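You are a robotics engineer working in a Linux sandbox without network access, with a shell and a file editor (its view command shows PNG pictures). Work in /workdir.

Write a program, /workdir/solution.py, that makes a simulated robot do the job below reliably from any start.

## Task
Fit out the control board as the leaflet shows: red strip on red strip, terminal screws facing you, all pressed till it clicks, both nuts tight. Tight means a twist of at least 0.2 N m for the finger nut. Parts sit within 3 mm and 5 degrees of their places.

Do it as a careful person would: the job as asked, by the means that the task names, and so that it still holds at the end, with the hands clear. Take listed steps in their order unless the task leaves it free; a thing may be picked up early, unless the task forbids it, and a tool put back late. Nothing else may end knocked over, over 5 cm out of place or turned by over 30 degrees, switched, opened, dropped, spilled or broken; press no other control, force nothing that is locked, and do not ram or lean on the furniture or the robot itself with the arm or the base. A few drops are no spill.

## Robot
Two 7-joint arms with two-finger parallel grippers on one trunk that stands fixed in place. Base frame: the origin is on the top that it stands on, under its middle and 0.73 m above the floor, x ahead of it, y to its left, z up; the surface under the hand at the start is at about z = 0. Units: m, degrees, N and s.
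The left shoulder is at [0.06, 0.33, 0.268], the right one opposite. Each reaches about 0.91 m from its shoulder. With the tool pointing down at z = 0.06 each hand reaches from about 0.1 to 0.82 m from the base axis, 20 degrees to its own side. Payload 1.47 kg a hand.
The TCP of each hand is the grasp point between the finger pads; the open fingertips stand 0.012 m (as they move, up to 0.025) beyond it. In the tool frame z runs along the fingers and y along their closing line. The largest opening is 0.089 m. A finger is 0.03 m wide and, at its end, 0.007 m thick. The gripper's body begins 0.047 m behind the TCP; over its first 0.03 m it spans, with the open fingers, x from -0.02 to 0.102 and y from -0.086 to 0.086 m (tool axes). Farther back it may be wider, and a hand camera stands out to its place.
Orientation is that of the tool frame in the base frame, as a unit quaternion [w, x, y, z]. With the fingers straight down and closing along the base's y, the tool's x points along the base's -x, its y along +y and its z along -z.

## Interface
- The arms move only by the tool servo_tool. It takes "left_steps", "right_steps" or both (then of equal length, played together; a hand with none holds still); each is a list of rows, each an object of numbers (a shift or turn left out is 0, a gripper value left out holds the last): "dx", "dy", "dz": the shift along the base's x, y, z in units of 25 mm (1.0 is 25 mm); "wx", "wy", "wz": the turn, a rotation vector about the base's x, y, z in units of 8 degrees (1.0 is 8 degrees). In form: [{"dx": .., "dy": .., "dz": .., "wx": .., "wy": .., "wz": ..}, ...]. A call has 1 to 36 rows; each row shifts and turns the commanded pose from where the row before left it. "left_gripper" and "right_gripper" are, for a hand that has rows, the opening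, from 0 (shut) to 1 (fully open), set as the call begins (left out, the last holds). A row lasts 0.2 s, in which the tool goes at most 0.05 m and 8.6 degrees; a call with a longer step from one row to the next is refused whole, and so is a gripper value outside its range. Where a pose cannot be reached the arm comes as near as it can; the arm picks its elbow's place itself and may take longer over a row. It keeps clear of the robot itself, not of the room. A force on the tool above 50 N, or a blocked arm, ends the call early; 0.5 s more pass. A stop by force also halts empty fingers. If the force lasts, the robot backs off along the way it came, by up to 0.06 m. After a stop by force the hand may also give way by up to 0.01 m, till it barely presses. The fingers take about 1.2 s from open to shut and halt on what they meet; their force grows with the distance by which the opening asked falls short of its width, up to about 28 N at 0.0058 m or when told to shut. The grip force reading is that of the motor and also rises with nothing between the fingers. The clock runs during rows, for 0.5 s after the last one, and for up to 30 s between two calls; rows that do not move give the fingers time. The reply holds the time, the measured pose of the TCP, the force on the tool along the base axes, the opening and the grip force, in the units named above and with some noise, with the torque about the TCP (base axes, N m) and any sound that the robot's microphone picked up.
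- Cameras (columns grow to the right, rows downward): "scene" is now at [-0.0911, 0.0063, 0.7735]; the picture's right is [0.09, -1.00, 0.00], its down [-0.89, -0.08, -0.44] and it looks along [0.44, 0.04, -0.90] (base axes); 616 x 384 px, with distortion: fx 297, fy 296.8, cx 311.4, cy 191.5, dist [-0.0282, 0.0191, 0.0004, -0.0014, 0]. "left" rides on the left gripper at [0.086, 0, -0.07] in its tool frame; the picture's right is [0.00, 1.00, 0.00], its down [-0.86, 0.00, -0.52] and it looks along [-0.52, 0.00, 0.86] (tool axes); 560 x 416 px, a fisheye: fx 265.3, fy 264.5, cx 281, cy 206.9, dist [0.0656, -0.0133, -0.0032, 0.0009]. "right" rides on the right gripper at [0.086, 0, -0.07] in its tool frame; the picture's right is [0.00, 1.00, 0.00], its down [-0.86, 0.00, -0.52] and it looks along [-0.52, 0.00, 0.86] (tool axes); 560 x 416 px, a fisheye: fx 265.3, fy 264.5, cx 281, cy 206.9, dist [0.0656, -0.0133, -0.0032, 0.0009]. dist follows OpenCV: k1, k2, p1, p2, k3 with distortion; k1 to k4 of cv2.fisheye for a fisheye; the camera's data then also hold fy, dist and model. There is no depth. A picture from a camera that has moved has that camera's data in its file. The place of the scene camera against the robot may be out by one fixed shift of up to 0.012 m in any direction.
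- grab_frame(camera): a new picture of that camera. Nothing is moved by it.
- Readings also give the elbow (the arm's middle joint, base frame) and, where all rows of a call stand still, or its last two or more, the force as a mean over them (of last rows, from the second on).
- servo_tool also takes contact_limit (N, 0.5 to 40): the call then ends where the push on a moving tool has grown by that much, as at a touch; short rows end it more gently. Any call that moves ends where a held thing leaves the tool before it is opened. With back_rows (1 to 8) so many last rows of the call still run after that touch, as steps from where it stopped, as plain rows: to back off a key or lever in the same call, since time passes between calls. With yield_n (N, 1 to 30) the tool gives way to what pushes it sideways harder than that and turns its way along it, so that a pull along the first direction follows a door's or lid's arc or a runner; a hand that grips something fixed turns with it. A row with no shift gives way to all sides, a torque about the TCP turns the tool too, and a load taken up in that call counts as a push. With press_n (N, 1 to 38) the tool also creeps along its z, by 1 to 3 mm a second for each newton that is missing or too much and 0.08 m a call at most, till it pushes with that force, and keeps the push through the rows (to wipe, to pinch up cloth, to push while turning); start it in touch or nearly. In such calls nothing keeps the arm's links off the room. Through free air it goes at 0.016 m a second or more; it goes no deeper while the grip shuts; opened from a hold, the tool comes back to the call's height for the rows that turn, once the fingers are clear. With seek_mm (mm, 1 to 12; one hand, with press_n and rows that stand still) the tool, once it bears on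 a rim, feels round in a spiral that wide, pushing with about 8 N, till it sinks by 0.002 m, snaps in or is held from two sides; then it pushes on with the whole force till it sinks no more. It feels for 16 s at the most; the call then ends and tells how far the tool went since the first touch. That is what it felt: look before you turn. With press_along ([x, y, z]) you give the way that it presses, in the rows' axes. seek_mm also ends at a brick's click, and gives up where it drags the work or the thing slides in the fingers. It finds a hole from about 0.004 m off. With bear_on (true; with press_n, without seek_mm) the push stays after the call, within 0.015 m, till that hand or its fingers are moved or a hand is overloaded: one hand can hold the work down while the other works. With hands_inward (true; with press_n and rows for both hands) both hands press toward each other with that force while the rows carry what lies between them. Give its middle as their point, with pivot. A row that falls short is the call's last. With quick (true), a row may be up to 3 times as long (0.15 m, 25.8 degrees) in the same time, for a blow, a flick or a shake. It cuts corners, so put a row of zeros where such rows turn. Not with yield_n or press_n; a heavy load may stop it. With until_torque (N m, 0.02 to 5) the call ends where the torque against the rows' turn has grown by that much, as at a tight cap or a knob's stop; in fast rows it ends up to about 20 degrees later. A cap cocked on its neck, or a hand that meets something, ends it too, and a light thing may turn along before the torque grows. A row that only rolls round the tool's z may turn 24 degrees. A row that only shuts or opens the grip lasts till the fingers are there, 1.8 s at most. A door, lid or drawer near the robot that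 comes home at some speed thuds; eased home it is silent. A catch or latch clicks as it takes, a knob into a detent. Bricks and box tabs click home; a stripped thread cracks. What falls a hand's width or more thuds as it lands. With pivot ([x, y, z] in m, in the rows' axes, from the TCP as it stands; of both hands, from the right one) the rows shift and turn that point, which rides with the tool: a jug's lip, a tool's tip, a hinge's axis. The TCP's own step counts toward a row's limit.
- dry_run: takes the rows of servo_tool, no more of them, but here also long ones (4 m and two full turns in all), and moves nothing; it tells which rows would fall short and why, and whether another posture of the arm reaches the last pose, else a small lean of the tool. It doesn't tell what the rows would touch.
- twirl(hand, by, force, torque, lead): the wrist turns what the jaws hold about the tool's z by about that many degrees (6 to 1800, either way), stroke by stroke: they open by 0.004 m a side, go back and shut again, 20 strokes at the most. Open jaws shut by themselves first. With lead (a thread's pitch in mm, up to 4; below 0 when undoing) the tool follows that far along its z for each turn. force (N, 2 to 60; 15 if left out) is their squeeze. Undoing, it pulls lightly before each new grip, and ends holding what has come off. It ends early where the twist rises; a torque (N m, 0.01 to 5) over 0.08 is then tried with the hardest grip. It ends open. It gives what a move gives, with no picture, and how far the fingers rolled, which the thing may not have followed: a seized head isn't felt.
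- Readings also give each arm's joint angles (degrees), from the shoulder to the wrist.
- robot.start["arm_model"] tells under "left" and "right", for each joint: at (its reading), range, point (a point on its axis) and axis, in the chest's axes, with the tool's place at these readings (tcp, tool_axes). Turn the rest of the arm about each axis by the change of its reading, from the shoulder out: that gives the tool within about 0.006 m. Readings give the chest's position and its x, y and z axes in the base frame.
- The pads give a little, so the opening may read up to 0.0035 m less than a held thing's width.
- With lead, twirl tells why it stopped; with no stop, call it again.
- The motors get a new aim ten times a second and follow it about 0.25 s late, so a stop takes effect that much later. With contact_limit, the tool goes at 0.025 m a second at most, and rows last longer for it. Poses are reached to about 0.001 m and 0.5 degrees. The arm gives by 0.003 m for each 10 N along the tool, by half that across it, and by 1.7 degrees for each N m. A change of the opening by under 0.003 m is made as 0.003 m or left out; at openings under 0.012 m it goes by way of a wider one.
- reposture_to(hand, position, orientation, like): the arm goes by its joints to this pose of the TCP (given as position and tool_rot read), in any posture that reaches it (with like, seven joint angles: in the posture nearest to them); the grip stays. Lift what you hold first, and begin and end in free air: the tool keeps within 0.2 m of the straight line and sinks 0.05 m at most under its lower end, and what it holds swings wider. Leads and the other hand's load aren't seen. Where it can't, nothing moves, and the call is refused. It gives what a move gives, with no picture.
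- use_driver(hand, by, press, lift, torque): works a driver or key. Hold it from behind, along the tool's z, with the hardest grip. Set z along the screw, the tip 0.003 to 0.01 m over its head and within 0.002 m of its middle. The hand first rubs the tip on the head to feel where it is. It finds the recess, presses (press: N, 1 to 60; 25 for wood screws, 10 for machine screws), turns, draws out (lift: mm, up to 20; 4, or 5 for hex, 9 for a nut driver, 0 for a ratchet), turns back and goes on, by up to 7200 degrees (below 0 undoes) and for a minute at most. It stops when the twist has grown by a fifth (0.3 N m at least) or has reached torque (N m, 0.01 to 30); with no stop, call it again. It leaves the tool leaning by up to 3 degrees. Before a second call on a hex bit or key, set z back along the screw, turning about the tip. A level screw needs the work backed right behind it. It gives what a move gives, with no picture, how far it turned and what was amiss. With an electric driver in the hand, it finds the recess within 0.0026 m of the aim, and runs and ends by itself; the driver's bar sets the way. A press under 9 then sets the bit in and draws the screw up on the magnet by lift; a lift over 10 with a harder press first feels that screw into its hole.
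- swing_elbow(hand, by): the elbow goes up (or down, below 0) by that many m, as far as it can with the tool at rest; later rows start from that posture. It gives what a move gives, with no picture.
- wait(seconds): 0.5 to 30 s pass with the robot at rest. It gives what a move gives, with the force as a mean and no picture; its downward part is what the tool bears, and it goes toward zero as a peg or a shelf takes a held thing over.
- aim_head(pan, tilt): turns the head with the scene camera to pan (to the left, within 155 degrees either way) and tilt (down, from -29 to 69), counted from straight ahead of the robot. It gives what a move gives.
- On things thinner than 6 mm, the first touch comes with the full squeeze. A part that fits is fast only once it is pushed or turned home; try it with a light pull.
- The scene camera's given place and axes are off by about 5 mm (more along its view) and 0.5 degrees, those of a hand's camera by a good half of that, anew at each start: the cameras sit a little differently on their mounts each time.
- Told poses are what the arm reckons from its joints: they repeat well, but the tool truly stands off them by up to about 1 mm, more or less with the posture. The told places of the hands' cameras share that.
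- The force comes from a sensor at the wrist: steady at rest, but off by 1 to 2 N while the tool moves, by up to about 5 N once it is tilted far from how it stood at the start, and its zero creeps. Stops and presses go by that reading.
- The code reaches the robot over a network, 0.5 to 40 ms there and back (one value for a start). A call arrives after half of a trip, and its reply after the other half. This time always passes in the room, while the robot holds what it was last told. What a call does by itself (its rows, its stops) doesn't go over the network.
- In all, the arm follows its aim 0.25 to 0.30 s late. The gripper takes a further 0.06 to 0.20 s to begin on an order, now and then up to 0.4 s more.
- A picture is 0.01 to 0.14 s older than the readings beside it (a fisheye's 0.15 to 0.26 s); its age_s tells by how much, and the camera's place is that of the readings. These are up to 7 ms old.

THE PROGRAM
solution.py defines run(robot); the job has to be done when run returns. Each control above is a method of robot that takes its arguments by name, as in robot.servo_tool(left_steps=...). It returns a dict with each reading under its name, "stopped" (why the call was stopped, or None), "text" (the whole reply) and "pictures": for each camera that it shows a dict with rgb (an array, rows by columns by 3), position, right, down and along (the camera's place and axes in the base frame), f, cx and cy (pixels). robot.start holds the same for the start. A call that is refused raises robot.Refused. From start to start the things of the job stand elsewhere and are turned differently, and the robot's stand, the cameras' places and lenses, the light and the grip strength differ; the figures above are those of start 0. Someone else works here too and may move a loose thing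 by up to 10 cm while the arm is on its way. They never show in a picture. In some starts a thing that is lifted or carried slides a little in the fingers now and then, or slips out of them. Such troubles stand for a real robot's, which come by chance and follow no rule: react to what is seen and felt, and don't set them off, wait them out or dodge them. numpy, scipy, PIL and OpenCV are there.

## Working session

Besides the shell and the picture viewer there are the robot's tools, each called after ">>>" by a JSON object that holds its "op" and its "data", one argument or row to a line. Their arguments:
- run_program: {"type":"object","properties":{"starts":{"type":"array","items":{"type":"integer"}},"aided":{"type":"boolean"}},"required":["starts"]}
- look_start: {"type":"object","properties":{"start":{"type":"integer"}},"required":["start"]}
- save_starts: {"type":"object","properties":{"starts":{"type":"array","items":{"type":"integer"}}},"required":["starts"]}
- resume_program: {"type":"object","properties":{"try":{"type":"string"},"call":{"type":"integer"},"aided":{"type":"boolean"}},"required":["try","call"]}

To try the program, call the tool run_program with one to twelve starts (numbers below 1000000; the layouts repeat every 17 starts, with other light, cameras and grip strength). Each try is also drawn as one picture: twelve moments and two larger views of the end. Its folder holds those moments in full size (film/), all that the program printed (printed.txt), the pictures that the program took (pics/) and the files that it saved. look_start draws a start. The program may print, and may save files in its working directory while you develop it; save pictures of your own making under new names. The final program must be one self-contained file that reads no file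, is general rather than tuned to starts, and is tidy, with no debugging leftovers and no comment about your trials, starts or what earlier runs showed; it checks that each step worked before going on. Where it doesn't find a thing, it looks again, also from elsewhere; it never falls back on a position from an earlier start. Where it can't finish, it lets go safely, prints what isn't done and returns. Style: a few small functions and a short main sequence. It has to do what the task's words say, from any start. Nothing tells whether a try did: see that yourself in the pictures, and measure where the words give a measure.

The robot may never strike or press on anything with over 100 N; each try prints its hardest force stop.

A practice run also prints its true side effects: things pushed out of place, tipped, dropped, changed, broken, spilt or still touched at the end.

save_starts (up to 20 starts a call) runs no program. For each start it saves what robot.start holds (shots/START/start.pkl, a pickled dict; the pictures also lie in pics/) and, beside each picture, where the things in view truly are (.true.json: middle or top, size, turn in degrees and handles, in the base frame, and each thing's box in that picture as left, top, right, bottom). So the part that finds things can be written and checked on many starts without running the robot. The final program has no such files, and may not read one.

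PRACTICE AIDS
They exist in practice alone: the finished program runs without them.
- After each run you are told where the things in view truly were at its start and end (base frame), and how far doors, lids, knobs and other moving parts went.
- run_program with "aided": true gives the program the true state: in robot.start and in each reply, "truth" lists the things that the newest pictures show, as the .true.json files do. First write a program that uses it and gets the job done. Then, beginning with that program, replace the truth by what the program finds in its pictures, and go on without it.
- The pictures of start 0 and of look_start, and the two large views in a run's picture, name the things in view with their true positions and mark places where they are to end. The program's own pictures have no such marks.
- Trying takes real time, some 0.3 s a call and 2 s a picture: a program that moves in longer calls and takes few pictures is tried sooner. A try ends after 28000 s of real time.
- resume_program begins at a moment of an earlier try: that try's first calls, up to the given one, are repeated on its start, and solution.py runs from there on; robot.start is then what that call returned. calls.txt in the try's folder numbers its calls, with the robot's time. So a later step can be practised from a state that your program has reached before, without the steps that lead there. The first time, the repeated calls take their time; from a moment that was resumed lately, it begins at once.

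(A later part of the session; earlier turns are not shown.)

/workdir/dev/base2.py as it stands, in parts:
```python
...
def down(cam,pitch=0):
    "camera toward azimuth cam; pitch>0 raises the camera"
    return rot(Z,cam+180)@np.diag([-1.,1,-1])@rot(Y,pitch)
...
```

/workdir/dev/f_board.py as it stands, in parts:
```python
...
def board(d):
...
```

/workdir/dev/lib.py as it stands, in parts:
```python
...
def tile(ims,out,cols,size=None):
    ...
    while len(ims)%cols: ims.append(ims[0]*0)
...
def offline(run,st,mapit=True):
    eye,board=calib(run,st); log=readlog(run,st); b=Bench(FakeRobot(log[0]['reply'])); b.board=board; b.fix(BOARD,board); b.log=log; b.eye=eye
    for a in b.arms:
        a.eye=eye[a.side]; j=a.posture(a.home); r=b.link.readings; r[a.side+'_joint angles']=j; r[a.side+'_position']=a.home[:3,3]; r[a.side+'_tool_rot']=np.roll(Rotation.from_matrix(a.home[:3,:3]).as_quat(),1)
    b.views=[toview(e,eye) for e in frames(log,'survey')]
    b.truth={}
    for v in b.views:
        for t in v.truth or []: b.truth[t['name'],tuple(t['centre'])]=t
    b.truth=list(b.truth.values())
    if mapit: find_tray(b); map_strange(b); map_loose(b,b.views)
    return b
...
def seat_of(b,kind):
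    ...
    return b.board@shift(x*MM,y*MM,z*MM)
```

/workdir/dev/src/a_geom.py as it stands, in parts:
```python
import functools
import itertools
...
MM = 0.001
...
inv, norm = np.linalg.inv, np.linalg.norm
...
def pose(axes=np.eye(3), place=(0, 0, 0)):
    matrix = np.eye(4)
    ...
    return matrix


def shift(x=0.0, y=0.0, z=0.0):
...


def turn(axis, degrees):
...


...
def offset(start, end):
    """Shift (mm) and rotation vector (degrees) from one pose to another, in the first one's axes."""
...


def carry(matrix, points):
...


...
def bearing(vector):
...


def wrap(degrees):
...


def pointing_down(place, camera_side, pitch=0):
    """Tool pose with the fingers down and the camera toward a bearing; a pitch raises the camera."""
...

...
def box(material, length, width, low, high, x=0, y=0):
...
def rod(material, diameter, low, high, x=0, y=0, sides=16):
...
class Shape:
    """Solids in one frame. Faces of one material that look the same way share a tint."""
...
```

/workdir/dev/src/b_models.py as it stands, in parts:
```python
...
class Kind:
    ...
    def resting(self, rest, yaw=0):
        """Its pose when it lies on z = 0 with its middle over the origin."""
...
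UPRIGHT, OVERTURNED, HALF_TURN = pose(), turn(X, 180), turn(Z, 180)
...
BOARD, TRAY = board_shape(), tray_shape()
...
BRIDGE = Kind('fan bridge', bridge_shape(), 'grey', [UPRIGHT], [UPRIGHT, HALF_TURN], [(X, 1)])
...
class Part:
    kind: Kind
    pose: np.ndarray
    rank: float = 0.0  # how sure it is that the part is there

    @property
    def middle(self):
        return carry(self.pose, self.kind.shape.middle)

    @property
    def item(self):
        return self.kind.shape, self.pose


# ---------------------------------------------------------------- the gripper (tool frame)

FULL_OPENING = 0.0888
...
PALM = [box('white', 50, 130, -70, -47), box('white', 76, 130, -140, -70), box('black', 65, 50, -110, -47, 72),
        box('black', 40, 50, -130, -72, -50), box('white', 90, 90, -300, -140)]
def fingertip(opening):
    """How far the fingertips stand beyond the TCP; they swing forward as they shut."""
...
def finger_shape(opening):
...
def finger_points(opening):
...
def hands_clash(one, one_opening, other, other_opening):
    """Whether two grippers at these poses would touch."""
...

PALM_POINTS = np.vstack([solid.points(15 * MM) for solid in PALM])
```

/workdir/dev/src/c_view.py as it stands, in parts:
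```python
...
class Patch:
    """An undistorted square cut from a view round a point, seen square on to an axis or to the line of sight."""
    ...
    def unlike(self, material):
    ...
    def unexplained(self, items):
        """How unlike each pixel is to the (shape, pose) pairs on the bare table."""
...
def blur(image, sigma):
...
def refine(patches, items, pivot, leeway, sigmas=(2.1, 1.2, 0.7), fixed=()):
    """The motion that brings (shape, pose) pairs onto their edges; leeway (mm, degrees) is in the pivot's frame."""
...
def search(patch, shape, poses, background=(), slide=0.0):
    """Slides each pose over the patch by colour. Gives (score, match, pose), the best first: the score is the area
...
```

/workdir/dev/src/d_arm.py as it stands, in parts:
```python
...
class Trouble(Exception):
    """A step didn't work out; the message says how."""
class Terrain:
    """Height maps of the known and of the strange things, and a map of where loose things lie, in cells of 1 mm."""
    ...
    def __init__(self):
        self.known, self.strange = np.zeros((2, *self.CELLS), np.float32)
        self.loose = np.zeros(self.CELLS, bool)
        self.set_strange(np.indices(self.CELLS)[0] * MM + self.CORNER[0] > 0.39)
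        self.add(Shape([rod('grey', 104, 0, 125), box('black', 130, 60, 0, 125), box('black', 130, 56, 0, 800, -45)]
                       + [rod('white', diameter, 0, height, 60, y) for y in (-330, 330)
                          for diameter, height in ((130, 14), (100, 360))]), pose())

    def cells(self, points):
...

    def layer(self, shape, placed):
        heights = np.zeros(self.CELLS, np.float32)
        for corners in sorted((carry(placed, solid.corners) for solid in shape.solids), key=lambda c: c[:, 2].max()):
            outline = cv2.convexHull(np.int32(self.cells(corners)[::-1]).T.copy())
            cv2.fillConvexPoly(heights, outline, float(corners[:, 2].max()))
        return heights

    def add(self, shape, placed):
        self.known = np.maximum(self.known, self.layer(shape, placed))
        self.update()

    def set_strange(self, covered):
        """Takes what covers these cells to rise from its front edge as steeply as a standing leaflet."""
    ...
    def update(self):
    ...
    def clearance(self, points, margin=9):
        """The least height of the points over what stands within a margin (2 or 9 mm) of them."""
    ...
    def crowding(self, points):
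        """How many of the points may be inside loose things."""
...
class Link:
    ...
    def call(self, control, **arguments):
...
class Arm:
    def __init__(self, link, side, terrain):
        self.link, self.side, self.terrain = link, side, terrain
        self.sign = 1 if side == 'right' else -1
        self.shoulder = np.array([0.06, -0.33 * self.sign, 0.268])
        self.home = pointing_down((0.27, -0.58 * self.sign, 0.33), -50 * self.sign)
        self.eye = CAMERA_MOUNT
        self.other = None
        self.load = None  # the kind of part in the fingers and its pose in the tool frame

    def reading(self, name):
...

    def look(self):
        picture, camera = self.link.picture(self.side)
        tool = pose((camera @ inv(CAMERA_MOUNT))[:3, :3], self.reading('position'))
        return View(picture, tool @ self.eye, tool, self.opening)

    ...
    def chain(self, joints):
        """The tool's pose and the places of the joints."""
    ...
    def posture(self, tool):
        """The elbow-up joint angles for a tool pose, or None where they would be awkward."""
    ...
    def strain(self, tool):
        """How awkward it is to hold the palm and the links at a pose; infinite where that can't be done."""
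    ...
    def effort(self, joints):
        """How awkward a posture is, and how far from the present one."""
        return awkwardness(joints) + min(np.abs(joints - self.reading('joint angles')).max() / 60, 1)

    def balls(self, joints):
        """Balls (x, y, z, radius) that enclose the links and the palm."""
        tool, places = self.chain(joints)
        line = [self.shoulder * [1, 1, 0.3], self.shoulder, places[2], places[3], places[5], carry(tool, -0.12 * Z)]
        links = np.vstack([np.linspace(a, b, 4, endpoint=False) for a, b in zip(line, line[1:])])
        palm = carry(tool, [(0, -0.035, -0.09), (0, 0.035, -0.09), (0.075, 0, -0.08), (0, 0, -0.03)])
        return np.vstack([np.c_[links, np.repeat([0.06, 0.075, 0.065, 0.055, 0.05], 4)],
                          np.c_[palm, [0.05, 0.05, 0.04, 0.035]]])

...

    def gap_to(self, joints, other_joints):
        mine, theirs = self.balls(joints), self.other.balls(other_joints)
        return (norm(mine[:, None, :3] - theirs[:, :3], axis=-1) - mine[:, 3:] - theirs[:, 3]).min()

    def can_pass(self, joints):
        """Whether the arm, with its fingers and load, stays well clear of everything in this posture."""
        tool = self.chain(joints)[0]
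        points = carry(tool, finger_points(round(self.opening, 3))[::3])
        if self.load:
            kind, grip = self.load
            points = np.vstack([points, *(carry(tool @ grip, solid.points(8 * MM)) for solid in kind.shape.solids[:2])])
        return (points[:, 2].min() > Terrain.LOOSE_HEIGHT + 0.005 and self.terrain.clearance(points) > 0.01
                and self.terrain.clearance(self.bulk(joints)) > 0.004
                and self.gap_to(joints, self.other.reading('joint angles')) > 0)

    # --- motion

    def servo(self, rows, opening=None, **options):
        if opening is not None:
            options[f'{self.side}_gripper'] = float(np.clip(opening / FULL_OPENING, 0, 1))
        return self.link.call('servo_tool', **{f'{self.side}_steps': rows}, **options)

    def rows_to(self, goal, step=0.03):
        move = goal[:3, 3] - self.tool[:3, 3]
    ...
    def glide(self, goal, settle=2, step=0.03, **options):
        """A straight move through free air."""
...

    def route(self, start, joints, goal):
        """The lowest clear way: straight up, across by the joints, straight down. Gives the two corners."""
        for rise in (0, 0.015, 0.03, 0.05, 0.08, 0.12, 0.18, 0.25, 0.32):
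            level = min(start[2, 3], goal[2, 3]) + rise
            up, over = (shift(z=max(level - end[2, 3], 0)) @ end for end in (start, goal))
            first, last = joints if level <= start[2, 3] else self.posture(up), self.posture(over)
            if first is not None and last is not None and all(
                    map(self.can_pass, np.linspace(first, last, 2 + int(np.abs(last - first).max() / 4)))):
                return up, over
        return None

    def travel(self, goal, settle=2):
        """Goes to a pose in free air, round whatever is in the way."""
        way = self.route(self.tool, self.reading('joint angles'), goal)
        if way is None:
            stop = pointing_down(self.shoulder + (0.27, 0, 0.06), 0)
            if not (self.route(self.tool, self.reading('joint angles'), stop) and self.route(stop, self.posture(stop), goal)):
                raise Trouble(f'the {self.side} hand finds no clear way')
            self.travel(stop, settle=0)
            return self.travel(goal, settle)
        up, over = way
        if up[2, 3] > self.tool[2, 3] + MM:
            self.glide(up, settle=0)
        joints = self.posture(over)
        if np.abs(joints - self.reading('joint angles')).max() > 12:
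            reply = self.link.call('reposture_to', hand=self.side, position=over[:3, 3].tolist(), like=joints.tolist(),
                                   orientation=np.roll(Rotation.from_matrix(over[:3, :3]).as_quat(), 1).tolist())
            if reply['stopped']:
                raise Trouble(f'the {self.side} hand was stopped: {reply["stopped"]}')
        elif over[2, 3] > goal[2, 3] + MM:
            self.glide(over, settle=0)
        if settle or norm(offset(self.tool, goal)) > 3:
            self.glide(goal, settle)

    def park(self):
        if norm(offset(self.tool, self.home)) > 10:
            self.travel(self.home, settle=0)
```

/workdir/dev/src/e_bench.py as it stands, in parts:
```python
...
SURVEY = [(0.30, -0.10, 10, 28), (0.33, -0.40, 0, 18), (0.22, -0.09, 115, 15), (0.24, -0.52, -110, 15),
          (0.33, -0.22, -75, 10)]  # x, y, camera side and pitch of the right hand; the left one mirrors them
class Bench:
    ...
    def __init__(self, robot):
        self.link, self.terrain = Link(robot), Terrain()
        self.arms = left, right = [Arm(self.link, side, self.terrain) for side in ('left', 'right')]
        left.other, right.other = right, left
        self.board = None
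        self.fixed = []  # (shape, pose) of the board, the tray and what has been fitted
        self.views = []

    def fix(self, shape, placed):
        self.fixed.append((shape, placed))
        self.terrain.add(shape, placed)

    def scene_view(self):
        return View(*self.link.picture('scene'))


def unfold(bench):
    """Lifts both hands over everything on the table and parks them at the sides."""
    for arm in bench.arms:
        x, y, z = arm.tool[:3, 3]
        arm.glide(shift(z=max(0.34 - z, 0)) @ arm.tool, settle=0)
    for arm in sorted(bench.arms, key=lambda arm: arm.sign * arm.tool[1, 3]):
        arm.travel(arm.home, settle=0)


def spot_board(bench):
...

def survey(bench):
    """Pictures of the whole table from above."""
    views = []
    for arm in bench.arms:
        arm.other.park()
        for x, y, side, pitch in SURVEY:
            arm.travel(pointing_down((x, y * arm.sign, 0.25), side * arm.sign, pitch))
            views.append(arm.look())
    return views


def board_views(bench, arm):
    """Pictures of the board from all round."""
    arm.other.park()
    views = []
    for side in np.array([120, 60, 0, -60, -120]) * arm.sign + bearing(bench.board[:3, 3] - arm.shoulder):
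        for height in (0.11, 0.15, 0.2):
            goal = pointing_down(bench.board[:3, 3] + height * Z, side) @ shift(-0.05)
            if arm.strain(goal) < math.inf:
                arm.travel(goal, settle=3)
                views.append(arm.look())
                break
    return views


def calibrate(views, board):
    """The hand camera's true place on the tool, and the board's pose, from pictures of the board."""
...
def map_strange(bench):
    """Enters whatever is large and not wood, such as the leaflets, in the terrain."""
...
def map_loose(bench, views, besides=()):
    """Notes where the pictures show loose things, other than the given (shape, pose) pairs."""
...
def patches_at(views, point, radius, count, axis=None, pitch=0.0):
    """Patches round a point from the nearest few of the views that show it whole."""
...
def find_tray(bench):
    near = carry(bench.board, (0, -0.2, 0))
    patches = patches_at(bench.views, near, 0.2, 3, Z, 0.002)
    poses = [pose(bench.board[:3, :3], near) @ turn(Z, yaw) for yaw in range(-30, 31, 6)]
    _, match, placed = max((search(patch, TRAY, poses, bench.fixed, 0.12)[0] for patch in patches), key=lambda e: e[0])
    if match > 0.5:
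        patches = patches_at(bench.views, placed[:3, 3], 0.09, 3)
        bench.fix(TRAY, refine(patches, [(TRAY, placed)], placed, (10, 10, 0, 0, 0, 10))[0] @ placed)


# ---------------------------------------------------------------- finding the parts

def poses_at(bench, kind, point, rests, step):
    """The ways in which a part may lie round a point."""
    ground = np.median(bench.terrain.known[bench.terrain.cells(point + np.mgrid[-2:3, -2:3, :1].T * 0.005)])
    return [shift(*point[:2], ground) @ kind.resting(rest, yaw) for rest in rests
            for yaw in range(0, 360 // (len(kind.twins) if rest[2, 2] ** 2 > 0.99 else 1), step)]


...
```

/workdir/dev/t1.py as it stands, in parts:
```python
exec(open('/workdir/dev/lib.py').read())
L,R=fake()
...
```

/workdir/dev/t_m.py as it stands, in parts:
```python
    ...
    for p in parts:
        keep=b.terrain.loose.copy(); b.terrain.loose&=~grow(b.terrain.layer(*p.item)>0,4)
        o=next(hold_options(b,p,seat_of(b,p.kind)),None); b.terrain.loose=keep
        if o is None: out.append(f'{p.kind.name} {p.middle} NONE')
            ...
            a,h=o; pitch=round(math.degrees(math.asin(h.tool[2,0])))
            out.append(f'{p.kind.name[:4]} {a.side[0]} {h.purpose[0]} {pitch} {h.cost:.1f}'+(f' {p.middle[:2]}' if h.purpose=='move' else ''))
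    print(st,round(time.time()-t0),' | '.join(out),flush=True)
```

```bash
cd /workdir/dev; python - <<'E'
import re
def sub(f,a,b,n=1):
    s=open(f).read(); assert a in s,(f,a); open(f,'w').write(s.replace(a,b,n))
# terrain: rebuildable known heights
sub('src/d_arm.py','''        self.known, self.strange = np.zeros((2, *self.CELLS), np.float32)
        self.loose = np.zeros(self.CELLS, bool)
        self.set_strange(np.indices(self.CELLS)[0] * MM + self.CORNER[0] > 0.39)
        self.add(Shape([rod('grey', 104, 0, 125), box('black', 130, 60, 0, 125), box('black', 130, 56, 0, 800, -45)]
                       + [rod('white', diameter, 0, height, 60, y) for y in (-330, 330)
                          for diameter, height in ((130, 14), (100, 360))]), pose())
''','''        self.strange = np.zeros(self.CELLS, np.float32)
        self.loose = np.zeros(self.CELLS, bool)
        self.set_known([])
''')
sub('src/d_arm.py','''    def layer(self, shape, placed):
        heights = np.zeros(self.CELLS, np.float32)
        for corners in sorted((carry(placed, solid.corners) for solid in shape.solids), key=lambda c: c[:, 2].max()):
''','''    def beyond(self, x):
        return np.indices(self.CELLS, np.int16)[0] > (x - self.CORNER[0]) / MM

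    def layer(self, items):
        """The height map of (shape, pose) pairs."""
        heights = np.zeros(self.CELLS, np.float32)
        solids = (carry(placed, solid.corners) for shape, placed in items for solid in shape.solids)
        for corners in sorted(solids, key=lambda corners: corners[:, 2].max()):
''')
sub('src/d_arm.py','''    def add(self, shape, placed):
        self.known = np.maximum(self.known, self.layer(shape, placed))
        self.update()
''','''    def set_known(self, items):
        self.known = self.layer([(ROBOT_BASE, pose()), *items])
        self.update()
''')
sub('src/b_models.py','''PALM_POINTS = np.vstack([solid.points(15 * MM) for solid in PALM])''','''PALM_POINTS = np.vstack([solid.points(15 * MM) for solid in PALM])
ROBOT_BASE = Shape([rod('grey', 104, 0, 125), box('black', 130, 60, 0, 125), box('black', 130, 56, 0, 800, -45)]
                   + [rod('white', diameter, 0, height, 60, y) for y in (-330, 330)
                      for diameter, height in ((130, 14), (100, 360))])''')
sub('src/b_models.py','''    pose: np.ndarray
    rank: float = 0.0  # how sure it is that the part is there
''','''    pose: np.ndarray
''')
sub('src/d_arm.py','''        palm = carry(tool, [(0, -0.035, -0.09), (0, 0.035, -0.09), (0.075, 0, -0.08), (0, 0, -0.03)])
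        return np.vstack([np.c_[links, np.repeat([0.06, 0.075, 0.065, 0.055, 0.05], 4)],
                          np.c_[palm, [0.05, 0.05, 0.04, 0.035]]])''','''        hand = carry(tool, [(0, -0.035, -0.09), (0, 0.035, -0.09), (0.075, 0, -0.08), (0, -0.03, -0.035),
                            (0, 0.03, -0.035), (0, 0, 0.012)])
        return np.vstack([np.c_[links, np.repeat([0.06, 0.075, 0.065, 0.055, 0.05], 4)],
                          np.c_[hand, [0.05, 0.05, 0.04, 0.03, 0.03, 0.03]]])''')
sub('src/d_arm.py','"""Balls (x, y, z, radius) that enclose the links and the palm."""','"""Balls (x, y, z, radius) that enclose the links and the hand."""')
s=open('src/d_arm.py').read()
a=s.index('    def gap_to(self'); b=s.index('    # --- motion')
s=s[:a]+'''    def gap_to(self, joints, other_joints):
        mine, theirs = self.balls(joints), self.other.balls(other_joints)
        return (norm(mine[:, None, :3] - theirs[:, :3], axis=-1) - mine[:, 3:] - theirs[:, 3]).min()

    def can_pass(self, joints):
        """Whether the arm, with its fingers and load, stays well clear of the table's things in this posture."""
        tool = self.chain(joints)[0]
        points = carry(tool, finger_points(round(self.opening, 3))[::3])
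        if self.load:
            kind, grip = self.load
            points = np.vstack([points, carry(tool @ grip, kind.points[::7])])
        bulk = self.bulk(joints)
        return (min(points[:, 2].min(), bulk[:, 2].min()) > Terrain.LOOSE_HEIGHT + 0.005
                and self.terrain.clearance(points) > 0.008 and self.terrain.clearance(bulk) > 0.004)

'''+s[b:]
a=s.index('    def route(self')
s=s[:a]+'''    def route(self, start, joints, goal):
        """The lowest clear way: straight up, across by the joints, straight down. Gives the two corners."""
        def between(one, other):
            return np.linspace(one, other, 2 + int(np.abs(other - one).max() / 4))

        end, others = self.posture(goal), self.other.joints
        if end is None or self.gap_to(end, others) < 0:
            return None
        least_gap = min(self.gap_to(joints, others) - MM, 0)
        for rise in (0, 0.015, 0.03, 0.05, 0.08, 0.12, 0.18, 0.25, 0.32):
            level = min(start[2, 3], goal[2, 3]) + rise
            up, over = (shift(z=max(level - corner[2, 3], 0)) @ corner for corner in (start, goal))
            first, last = joints if level <= start[2, 3] else self.posture(up), self.posture(over)
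            if first is not None and last is not None and all(map(self.can_pass, between(first, last))) and all(
                    self.gap_to(passing, others) > least_gap
                    for leg in ((joints, first), (first, last), (last, end)) for passing in between(*leg)):
                return up, over
        return None

    def routes(self, goal):
        """Ways to a pose, the direct one if there is one, else over a stop high in front of the shoulder."""
        direct = self.route(self.tool, self.joints, goal)
        if direct:
            return [(*direct, goal)]
        for across in (0, 0.15, -0.15):
            stop = pointing_down(self.shoulder + (0.27, across * self.sign, 0.06), 0)
            there, onward = self.route(self.tool, self.joints, stop), self.route(stop, self.posture(stop), goal)
            if there and onward:
                return [(*there, stop), (*onward, goal)]
        return None

    def travel(self, goal, settle=2, opening=None):
        """Goes to a pose in free air, round whatever is in the way; the other hand makes room if it may."""
        ways = self.routes(goal)
        if not ways and not self.other.busy:
            with self.keeping_still():
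                self.other.park()
            ways = self.routes(goal)
        if not ways:
            raise Trouble(f'the {self.side} hand finds no clear way')
        for up, over, end in ways:
            if up[2, 3] > self.tool[2, 3] + MM:
                self.glide(up, settle=0)
            if np.abs(self.posture(over) - self.joints).max() > 12:
                self.swing_to(over)
            elif over[2, 3] > end[2, 3] + MM:
                self.glide(over, settle=0)
            if end is not goal and over[2, 3] > end[2, 3] + MM:
                self.glide(end, settle=0)
        if settle or opening is not None or norm(offset(self.tool, goal)) > 3:
            self.glide(goal, settle, opening=opening)

    def swing_to(self, goal):
        reply = self.link.call('reposture_to', hand=self.side, position=goal[:3, 3].tolist(),
                               orientation=np.roll(Rotation.from_matrix(goal[:3, :3]).as_quat(), 1).tolist(),
                               like=self.posture(goal).tolist())
        if reply['stopped']:
            raise Trouble(f'the {self.side} hand was stopped: {reply["stopped"]}')

    def park(self):
        if norm(offset(self.tool, self.home)) > 10:
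            self.travel(self.home, settle=0)

    @contextlib.contextmanager
    def keeping_still(self):
        """Keeps the other hand from sending this one out of its way."""
        before, self.busy = self.busy, True
        try:
            yield
        finally:
            self.busy = before
'''
s=s.replace("        self.other = None\n","        self.other, self.busy = None, False\n")
s=s.replace('''    @property
    def opening(self):''','''    @property
    def joints(self):
        return self.reading('joint angles')

    @property
    def opening(self):''')
s=s.replace("np.abs(joints - self.reading('joint angles'))","np.abs(joints - self.joints)")
s=s.replace('''    def look(self):''','''    @property
    def fingers(self):
        return finger_shape(round(self.opening, 4)), self.tool

    @property
    def held(self):
        kind, grip = self.load
        return Part(kind, self.tool @ grip)

    def look(self):''')
open('src/d_arm.py','w').write(s)
sub('src/a_geom.py','import functools','import contextlib\nimport functools')

s=open('src/e_bench.py').read()
a=s.index('        self.board = None'); b=s.index('    def scene_view')
s=s[:a]+'''        self.board = None
        self.fitted = []   # (shape, pose in the board's frame) of the board and of what has been fitted
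        self.scenery = []  # (shape, pose) of other things that are known
        self.views = []    # the latest pictures of the whole table
        self.visited = []  # points at which these pictures are out of date, or have been followed up
        self.parts = []    # loose parts that have been seen from close by
        self.misses = []   # tool poses at which a grasp has failed
        self.chance = np.random.default_rng(0)

    @property
    def assembly(self):
        return [(shape, self.board @ placed) for shape, placed in self.fitted]

    @property
    def fixed(self):
        return self.assembly + self.scenery

    def redraw(self):
        self.terrain.set_known(self.fixed)

'''+s[b:]
s=s.replace('''        bench.fix(TRAY, refine(patches, [(TRAY, placed)], placed, (10, 10, 0, 0, 0, 10))[0] @ placed)''','''        bench.scenery = [(TRAY, refine(patches, [(TRAY, placed)], placed, (10, 10, 0, 0, 0, 10))[0] @ placed)]
        bench.redraw()''')
a=s.index('def survey(bench)'); b=s.index('def board_views')
s=s[:a]+'''def survey(bench, stray=0.0):
    """Pictures of the whole table from above; the viewpoints stray from the usual ones by some share."""
    bench.views, bench.visited, bench.parts = [], [], []
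    for arm in bench.arms:
        arm.other.park()
        for viewpoint in SURVEY:
            x, y, side, pitch = viewpoint + stray * bench.chance.uniform(-1, 1, 4) * (0.05, 0.06, 40, 12)
            with contextlib.suppress(Trouble):
                arm.travel(pointing_down((x, y * arm.sign, 0.25 - 0.05 * stray), side * arm.sign, pitch))
                bench.views.append(arm.look())


'''+s[b:]
s=s.replace('''            if arm.strain(goal) < math.inf:
                arm.travel(goal, settle=3)''','''            if arm.strain(goal) < math.inf and arm.routes(goal):
                arm.travel(goal, settle=3)''')
a=s.index('# ---------------------------------------------------------------- finding the parts')
s=s[:a]+'''def prepare(bench):
    """Finds the board, calibrates both hand cameras on it and maps the table."""
    terrain = bench.terrain
    terrain.set_strange(terrain.beyond(0.39))
    unfold(bench)
    bench.board, bench.fitted = spot_board(bench), [(BOARD, pose())]
    terrain.set_strange(terrain.beyond(bench.board[0, 3] + 0.14))
    bench.redraw()
    for arm in bench.arms:
        arm.eye, bench.board = calibrate(board_views(bench, arm), bench.board)
    bench.redraw()
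    survey(bench)
    find_tray(bench)
    map_strange(bench)
    map_loose(bench, bench.views)
'''
open('src/e_bench.py','w').write(s)
E
cat > src/f_find.py <<'E'


# ---------------------------------------------------------------- finding the parts

def poses_at(bench, kind, point, rests, step):
    """The ways in which a part may lie round a point."""
    ground = np.median(bench.terrain.known[bench.terrain.cells(point + np.mgrid[-2:3, -2:3, :1].T * 0.005)])
    return [shift(*point[:2], ground) @ kind.resting(rest, yaw) for rest in rests
            for yaw in range(0, 360 // (len(kind.twins) if rest[2, 2] ** 2 > 0.99 else 1), step)]


def glimpses(bench, kind):
    """Points, not yet visited, at which the part's colour stands out, the plainest first."""
    found = []
    for patch in map(overview, bench.views):
        merit = np.maximum(patch.unexplained(bench.fixed) - patch.unlike(kind.colour), 0) * patch.usable
        merit = blur(merit, min(kind.shape.radius, 0.06) / 3.5 / patch.pitch)
        peaks = (merit == cv2.dilate(merit, np.ones((9, 9), np.uint8))) & (merit > 0.08)
        found += zip(merit[peaks], patch.points()[peaks])
    points = []
    for _, point in sorted(found, key=lambda entry: -entry[0]):
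        in_reach = 0 < point[0] < 0.66 and abs(point[1]) < 0.62
        if (in_reach and bench.terrain.heights[bench.terrain.cells(point)] < 0.04
                and is_apart(point, points, kind.shape.radius * 0.9) and is_apart(point, bench.visited, 0.016)):
            points.append(point)
    return points


def is_apart(point, others, distance):
    return all(norm((point - other)[:2]) > distance for other in others)


def leads(bench, kind, thorough):
    """Points at which the pictures of the table seem to show a part, the likeliest first."""
    found, radius = [], kind.shape.radius
    for point in glimpses(bench, kind)[:25]:
        poses = poses_at(bench, kind, point, kind.rests[:None if thorough else 2], 10 if kind is BRIDGE else 30)
        results = [search(patch, kind.shape, poses, bench.fixed, radius * 0.7)[0]
                   for patch in patches_at(bench.views, point, radius * 1.7 + 0.008, 2, Z, radius / 16)]
        if results:
            score, match = np.mean([result[:2] for result in results], 0)
            if score > (10 if thorough else 25) and match > (0.25 if thorough else 0.45):
                found.append((match, Part(kind, results[0][2]).middle))
    return [point for _, point in sorted(found, key=lambda entry: -entry[0])]


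def close_view(bench, point, radius):
    """A picture of what lies at a point, from as near as a hand can easily get."""
    options = []
    for arm, distance, side, pitch in itertools.product(bench.arms, (0.06, 0.09, 0.13, 0.2), range(0, 360, 30),
                                                        (0, 20, -20, 40)):
        tool = pointing_down(point, side, pitch) @ shift(-0.035, 0, -max(distance, radius * 1.2))
        joints = arm.posture(tool)
        if joints is not None:
            options.append((arm.effort(joints) + 30 * distance + abs(pitch) / 40 + bench.chance.random() / 2,
                            arm, tool, joints))
    for _, arm, tool, joints in sorted(options, key=lambda option: option[0]):
        sight = np.linspace(point + 0.012 * Z, (tool @ arm.eye)[:3, 3], 30)[3:]
        if arm.can_pass(joints) and bench.terrain.clearance(sight, 2) > 0:
            with contextlib.suppress(Trouble):
                arm.travel(tool, opening=FULL_OPENING)
                return arm.look()
    raise Trouble('no hand gets near enough to look')


def guesses_at(bench, view, point, wanted):
    """The likeliest readings of what lies at a point, among the parts whose colour shows there."""
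    radius = max(wanted.shape.radius, 0.018)
    patch, core = (Patch(view, point, size, Z, radius / 22) for size in (radius * 1.8, radius * 0.9))
    found = [(search(patch, kind.shape, poses_at(bench, kind, point, [rest], 5 if kind is BRIDGE else 20),
                     bench.fixed, radius * 0.55)[0], kind)
             for kind in KINDS for rest in kind.rests
             if kind is wanted or BRIDGE not in (kind, wanted) and np.mean(core.unlike(kind.colour) < 0.3) > 0.02]
    return [Part(kind, placed) for (_, _, placed), kind in sorted(found, key=lambda entry: -entry[0][0])[:4]]


def identify(bench, views, guesses):
    """Fits each guess to the pictures. Gives those that match the latest one, the best first."""
    point, radius = guesses[0].middle, max(guesses[0].kind.shape.radius * 1.1, 0.024)
    patches = [Patch(view, point, radius, pitch=radius / 90) for view in views]
    leeway = (3, 3, 0.5, 2, 2, 10) if len(views) == 1 else (3, 3, 1.5, 5, 5, 10)
    found = []
    for guess in guesses:
        motion, gain = refine(patches, [guess.item], shift(*guess.middle), leeway, fixed=bench.fixed)
        scores, matches = zip(*(search(patch, guess.kind.shape, [motion @ guess.pose], bench.fixed)[0][:2]
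                                for patch in patches))
        if matches[-1] > 0.35 and scores[-1] > 15:
            found.append((sum(scores) + 0.5 * gain * (patches[0].pitch / MM) ** 2, Part(guess.kind, motion @ guess.pose)))
    return [part for _, part in sorted(found, key=lambda entry: -entry[0])]


def find(bench, kind):
    """Looks for a loose part, over the whole table again if need be. Gives a close picture and its readings."""
    for sweep in range(4):
        if sweep or not bench.views:
            survey(bench, stray=min(sweep / 2, 1))
            map_loose(bench, bench.views)
        known, tried = [part.middle for part in bench.parts if part.kind is kind], []
        for point in itertools.chain(known, (point for thorough in (False, True)[:1 + (sweep > 0)]
                                             for point in leads(bench, kind, thorough)[:4])):
            if is_apart(point, tried, 0.012):
                tried.append(point)
                view = close_view(bench, point, kind.shape.radius)
                guesses = identify(bench, [view], guesses_at(bench, view, point, kind))
                note_part(bench, point, guesses[:1])
                if guesses and guesses[0].kind is kind:
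                    return view, guesses
    raise Trouble(f'no loose {kind.name} is to be found')


def note_part(bench, point, parts):
    """Replaces what was known of a point by the parts that lie there now."""
    points = [point, *(part.middle for part in parts)]
    bench.visited += points
    bench.parts = [*parts, *(part for part in bench.parts if is_apart(part.middle, points, 0.012))]
E
cat > src/g_plan.py <<'E'


# ---------------------------------------------------------------- choosing how to take hold

SKIM, STANDOFF = 0.8 * MM, 0.04  # the fingertips' height over the ground at a grasp; the length of an approach


@dataclass
class Hold:
    """A way to take a part: to fit it at once, to pass it to the other hand, or just to move it."""
    purpose: str
    tool: np.ndarray
    width: float
    opening: float
    cost: float


def swept(tool, width, opening):
    """Points that the fingers' ends pass as they shut."""
    return carry(tool, np.vstack([points[points[:, 2] > -0.02]
                                  for points in map(finger_points, np.round([opening, width], 3))]))


def top_holds(terrain, part):
    if part.pose[2, 2] > 0.95:
        upright = shift(*part.pose[:3, 3]) @ turn(Z, bearing(part.pose[:, 0]))
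        for twin, (grip, width), slack in itertools.product(part.kind.twins, part.kind.grips, (0.012, 0.006)):
            tool = upright @ twin @ inv(grip)
            if terrain.clearance(swept(tool, width, width + slack), 2) > 0:
                yield Hold('fit', tool, width, width + slack, 0.006 / slack + grip[2, 3] * 100)


def side_holds(terrain, part, skew):
    """Holds as deep as the ground allows, closing at a skew to one of the part's axes, the hand leaning either way."""
    kind = part.kind
    head = (max(height for _, height in kind.holds) - 1.2) * MM
    twins = kind.twins[:(len(kind.twins) + 1) // 2] if abs(part.pose[2, 2]) > 0.9 else [UPRIGHT]
    for placed, axis in itertools.product([part.pose @ twin for twin in twins], range(3)):
        if abs(placed[2, axis]) > 0.6:
            continue
        points, across = carry(placed, kind.points), bearing(placed[:, axis]) + skew
        span = points @ turn(Z, across)[:3, 0]
        square = skew == 0 and abs(placed[2, axis]) < 0.3
        if square:
            span = kind.points[:, axis]
            faces = [points[np.abs(span - end) < 0.6 * MM] for end in (span.min(), span.max())]
        else:
            faces = [points[np.abs((points - part.middle) @ turn(Z, across)[:3, 1]) < kind.shape.radius / 4]]
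        width = np.ptp(span)
        for side, pitch, slack in itertools.product((90, -90), (0, 12, -12, 25, -25, 40, -40, 52), (0.012, 0.006)):
            if width + slack > 0.08:
                continue
            level = pointing_down(part.middle, across + side)
            tool = level @ turn(Y, pitch) @ shift(z=-fingertip(width))
            moves = np.linspace(-1, 1, 65)[:, None] * max(0.024, kind.shape.radius / 3) * level[:3, 0]
            fingers = swept(tool, width, width + slack)
            lifts = SKIM - terrain.clearance(fingers[fingers[:, 2] < 0.045] + moves[:, None], 2)
            moves = (moves[:, None] + (lifts[:, None] + np.arange(12) * MM)[..., None] * Z).reshape(-1, 3)
            area = np.min([pad_area(carry(inv(tool), face), moves @ tool[:3, :3], width) for face in faces], 0)
            edge = carry(inv(placed) @ tool, [(x, 0, fingertip(width) - back) for x in (-0.015, 0.015)
                                              for back in (0, 0.027)])[:, 2].max() + moves @ placed[:3, 2]
            cost = (30 / (area + 0.1) + 0.02 * norm(moves, axis=1) / MM + 0.006 / slack + abs(pitch) / 40
                    + np.tile(np.arange(12), len(lifts)) * 0.1 + 4 * (axis == 2) + abs(skew) / 10)
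            leaves_head = (edge < head) & (axis < 2) & square & (kind is not BRIDGE)
            for purpose, costs in (('move', cost), ('pass', np.where(leaves_head, cost, np.inf))):
                best = costs.argmin()
                if area[best] > 7 and costs[best] < np.inf:
                    yield Hold(purpose, shift(*moves[best]) @ tool, width, width + slack, costs[best])


def pad_area(face, moves, width):
    """How many square millimetres of a face (tool frame) the pad covers after each of some moves of the tool."""
    face = np.unique(np.round(face[:, ::2] / MM), axis=0) * MM
    return ((np.abs(face[:, 0] - moves[:, :1]) < 0.015) & (face[:, 1] - moves[:, 2:] < fingertip(width))).sum(1)


def seatings(arm, kind, grip, seat):
    """The turns of the part with which the arm can bring it to its seat, with their strain, the easiest first."""
    options = [(max(arm.strain(shift(z=height) @ seat @ twin @ inv(grip)) for height in (0, STANDOFF)), twin)
               for twin in kind.twins]
    return sorted((option for option in options if option[0] < math.inf), key=lambda option: option[0])


def receiving_grips(taker, kind, given, width, seat):
    """The grips in which a hand can take a part from the other one and then fit it: (cost, grip, width)."""
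    found = []
    for number, (grip, own_width) in enumerate(kind.grips):
        places = seatings(taker, kind, grip, seat)
        if places and not hands_clash(inv(given), round(width + 0.01, 3), inv(grip), round(own_width + 0.01, 3)):
            found.append((places[0][0] + 2 * abs(grip[1, :3] @ given[1, :3]) + number // 2, grip, own_width))
    return sorted(found, key=lambda entry: entry[0])


def leads_on(arm, part, hold, seat):
    """Whether the arm can make a hold and go on from it as intended."""
    grip = inv(hold.tool) @ part.pose
    if arm.strain(hold.tool) + arm.strain(shift(z=STANDOFF) @ hold.tool) == math.inf:
        return False
    if hold.purpose == 'fit':
        return bool(seatings(arm, part.kind, grip, seat))
    return hold.purpose == 'move' or bool(receiving_grips(arm.other, part.kind, grip, hold.width, seat))


def best_hold(bench, part, seat, skews=(0, 15, -15, 30, -30, 45)):
    """The arm and the hold with which to take a part, or None; skewed holds only where square ones are poor."""
    terrain, best = bench.terrain, (math.inf, None)
    for skew in skews:
        options = []
        for hold in itertools.chain(top_holds(terrain, part) if skew == 0 else (), side_holds(terrain, part, skew)):
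            points = np.vstack([swept(hold.tool, hold.width, hold.opening), *[carry(hold.tool, PALM_POINTS)] * 20])
            cost = (hold.cost + {'fit': 0, 'pass': 6, 'move': 12}[hold.purpose] + min(terrain.crowding(points) / 30, 10)
                    + sum(6 / (1 + (offset(hold.tool, miss) ** 2).sum() / 200) for miss in bench.misses))
            options += [(cost + arm.effort(joints), arm, hold) for arm in bench.arms
                        if (joints := arm.posture(hold.tool)) is not None]
        for cost, arm, hold in sorted(options, key=lambda option: option[0]):
            if cost < best[0] and leads_on(arm, part, hold, seat):
                best = cost, (arm, hold)
        if best[0] < 19 + abs(skew) / 10:
            break
    return best[1]
E
python - <<'E'
s=open('/workdir/dev/lib.py').read()
s=s.replace("b.board=board; b.fix(BOARD,board);","b.board=board; b.fitted=[(BOARD,pose())]; b.redraw();")
open('/workdir/dev/lib.py','w').write(s)
s=open('/workdir/dev/t_m.py').read()
s=s.replace("b.terrain.layer(*p.item)","b.terrain.layer([p.item])").replace("o=next(hold_options(b,p,seat_of(b,p.kind)),None)","o=best_hold(b,p,seat_of(b,p.kind))")
s=s.replace("out.append(f'{p.kind.name[:4]} {a.side[0]} {h.purpose[0]} {pitch} {h.cost:.1f}'+(f' {p.middle[:2]}' if h.purpose=='move' else ''))","sk=min(abs(wrap(2*(bearing(h.tool[:,1])-bearing(p.pose[:,i]))))/2 for i in range(3) if abs(p.pose[2,i])<.6)\n            if h.purpose=='move': out.append(f'{p.kind.name[:4]} {a.side[0]} p{pitch} s{sk:.0f} {h.cost:.1f}')")
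open('/workdir/dev/t_m.py','w').write(s)
E
export OMP_NUM_THREADS=1 OPENBLAS_NUM_THREADS=1
timeout 500 python t_m.py 0 > /tmp/m0.txt 2>&1 & timeout 500 python t_m.py 1 > /tmp/m1.txt 2>&1; wait; cat /tmp/m0.txt /tmp/m1.txt
```

```text
3 14 blue r p-12 s0 5.7 | pill r p-12 s30 1.1 | radi r p-12 s0 1.1 | gold r p-25 s0 1.9 | 20 A l p40 s0 3.3 | 15 A l p-25 s0 2.4 | term l p-12 s0 5.1 | term r p40 s15 3.5 | blue driver [ 0.097 -0.021  0.007] NONE
12 17 blue driver [ 0.056 -0.428  0.007] NONE | gold l p52 s30 9.7 | term l p-25 s0 5.6 | blue l p40 s0 2.4 | 10 A l p0 s0 1.1 | blue l p-12 s0 5.7 | 20 A l p40 s15 4.6
2 13 blue r p-25 s0 2.0 | 20 A r p-25 s15 4.0 | 10 A l p0 s0 1.1
7 17 radi r p-12 s0 1.1 | fing r p-12 s0 1.0 | blue l p40 s0 2.2 | 10 A l p25 s15 4.0 | pill l p-25 s30 1.4
10 14 blue l p-12 s0 1.6 | 10 A r p0 s0 1.5 | term l p40 s15 3.6 | 20 A l p52 s15 9.0 | fan  r p-12 s0 4.3
14 11 pill l p-12 s30 1.1 | radi l p-25 s0 1.6 | gold l p0 s0 1.1 | 15 A l p0 s0 1.1 | blue r p-25 s15 3.0 | term l p-25 s0 1.4 | blue l p52 s0 2.7
5 11 10 A r p-25 s0 2.5 | term r p-25 s0 1.9 | blue l p0 s15 4.9 | radi l p-25 s0 1.7 | gold l p40 s0 2.3 | term l p0 s0 4.9
1 11 pill l p-25 s0 1.4 | radi l p-25 s0 1.7 | 20 A r p0 s15 3.1 | gold l p-25 s0 2.0 | 15 A l p0 s0 5.8
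4 13 20 A fuse [0.074 0.048 0.002] NONE | term r p-12 s0 1.0 | gold r p0 s0 1.1 | 10 A l p0 s0 1.2
9 11 radi l p40 s0 2.2 | 20 A l p0 s0 1.5 | fan bridge [0.093 0.162 0.007] NONE
13 15 15 A r p-25 s0 2.4 | term r p-12 s0 5.2 | 10 A l p-25 s30 5.7 | blue r p-25 s0 6.2
15 11 blue l p-12 s0 1.6 | 10 A r p0 s0 1.3 | pill r p-25 s30 1.4 | 15 A r p-25 s0 2.6 | term r p-12 s0 1.0
```

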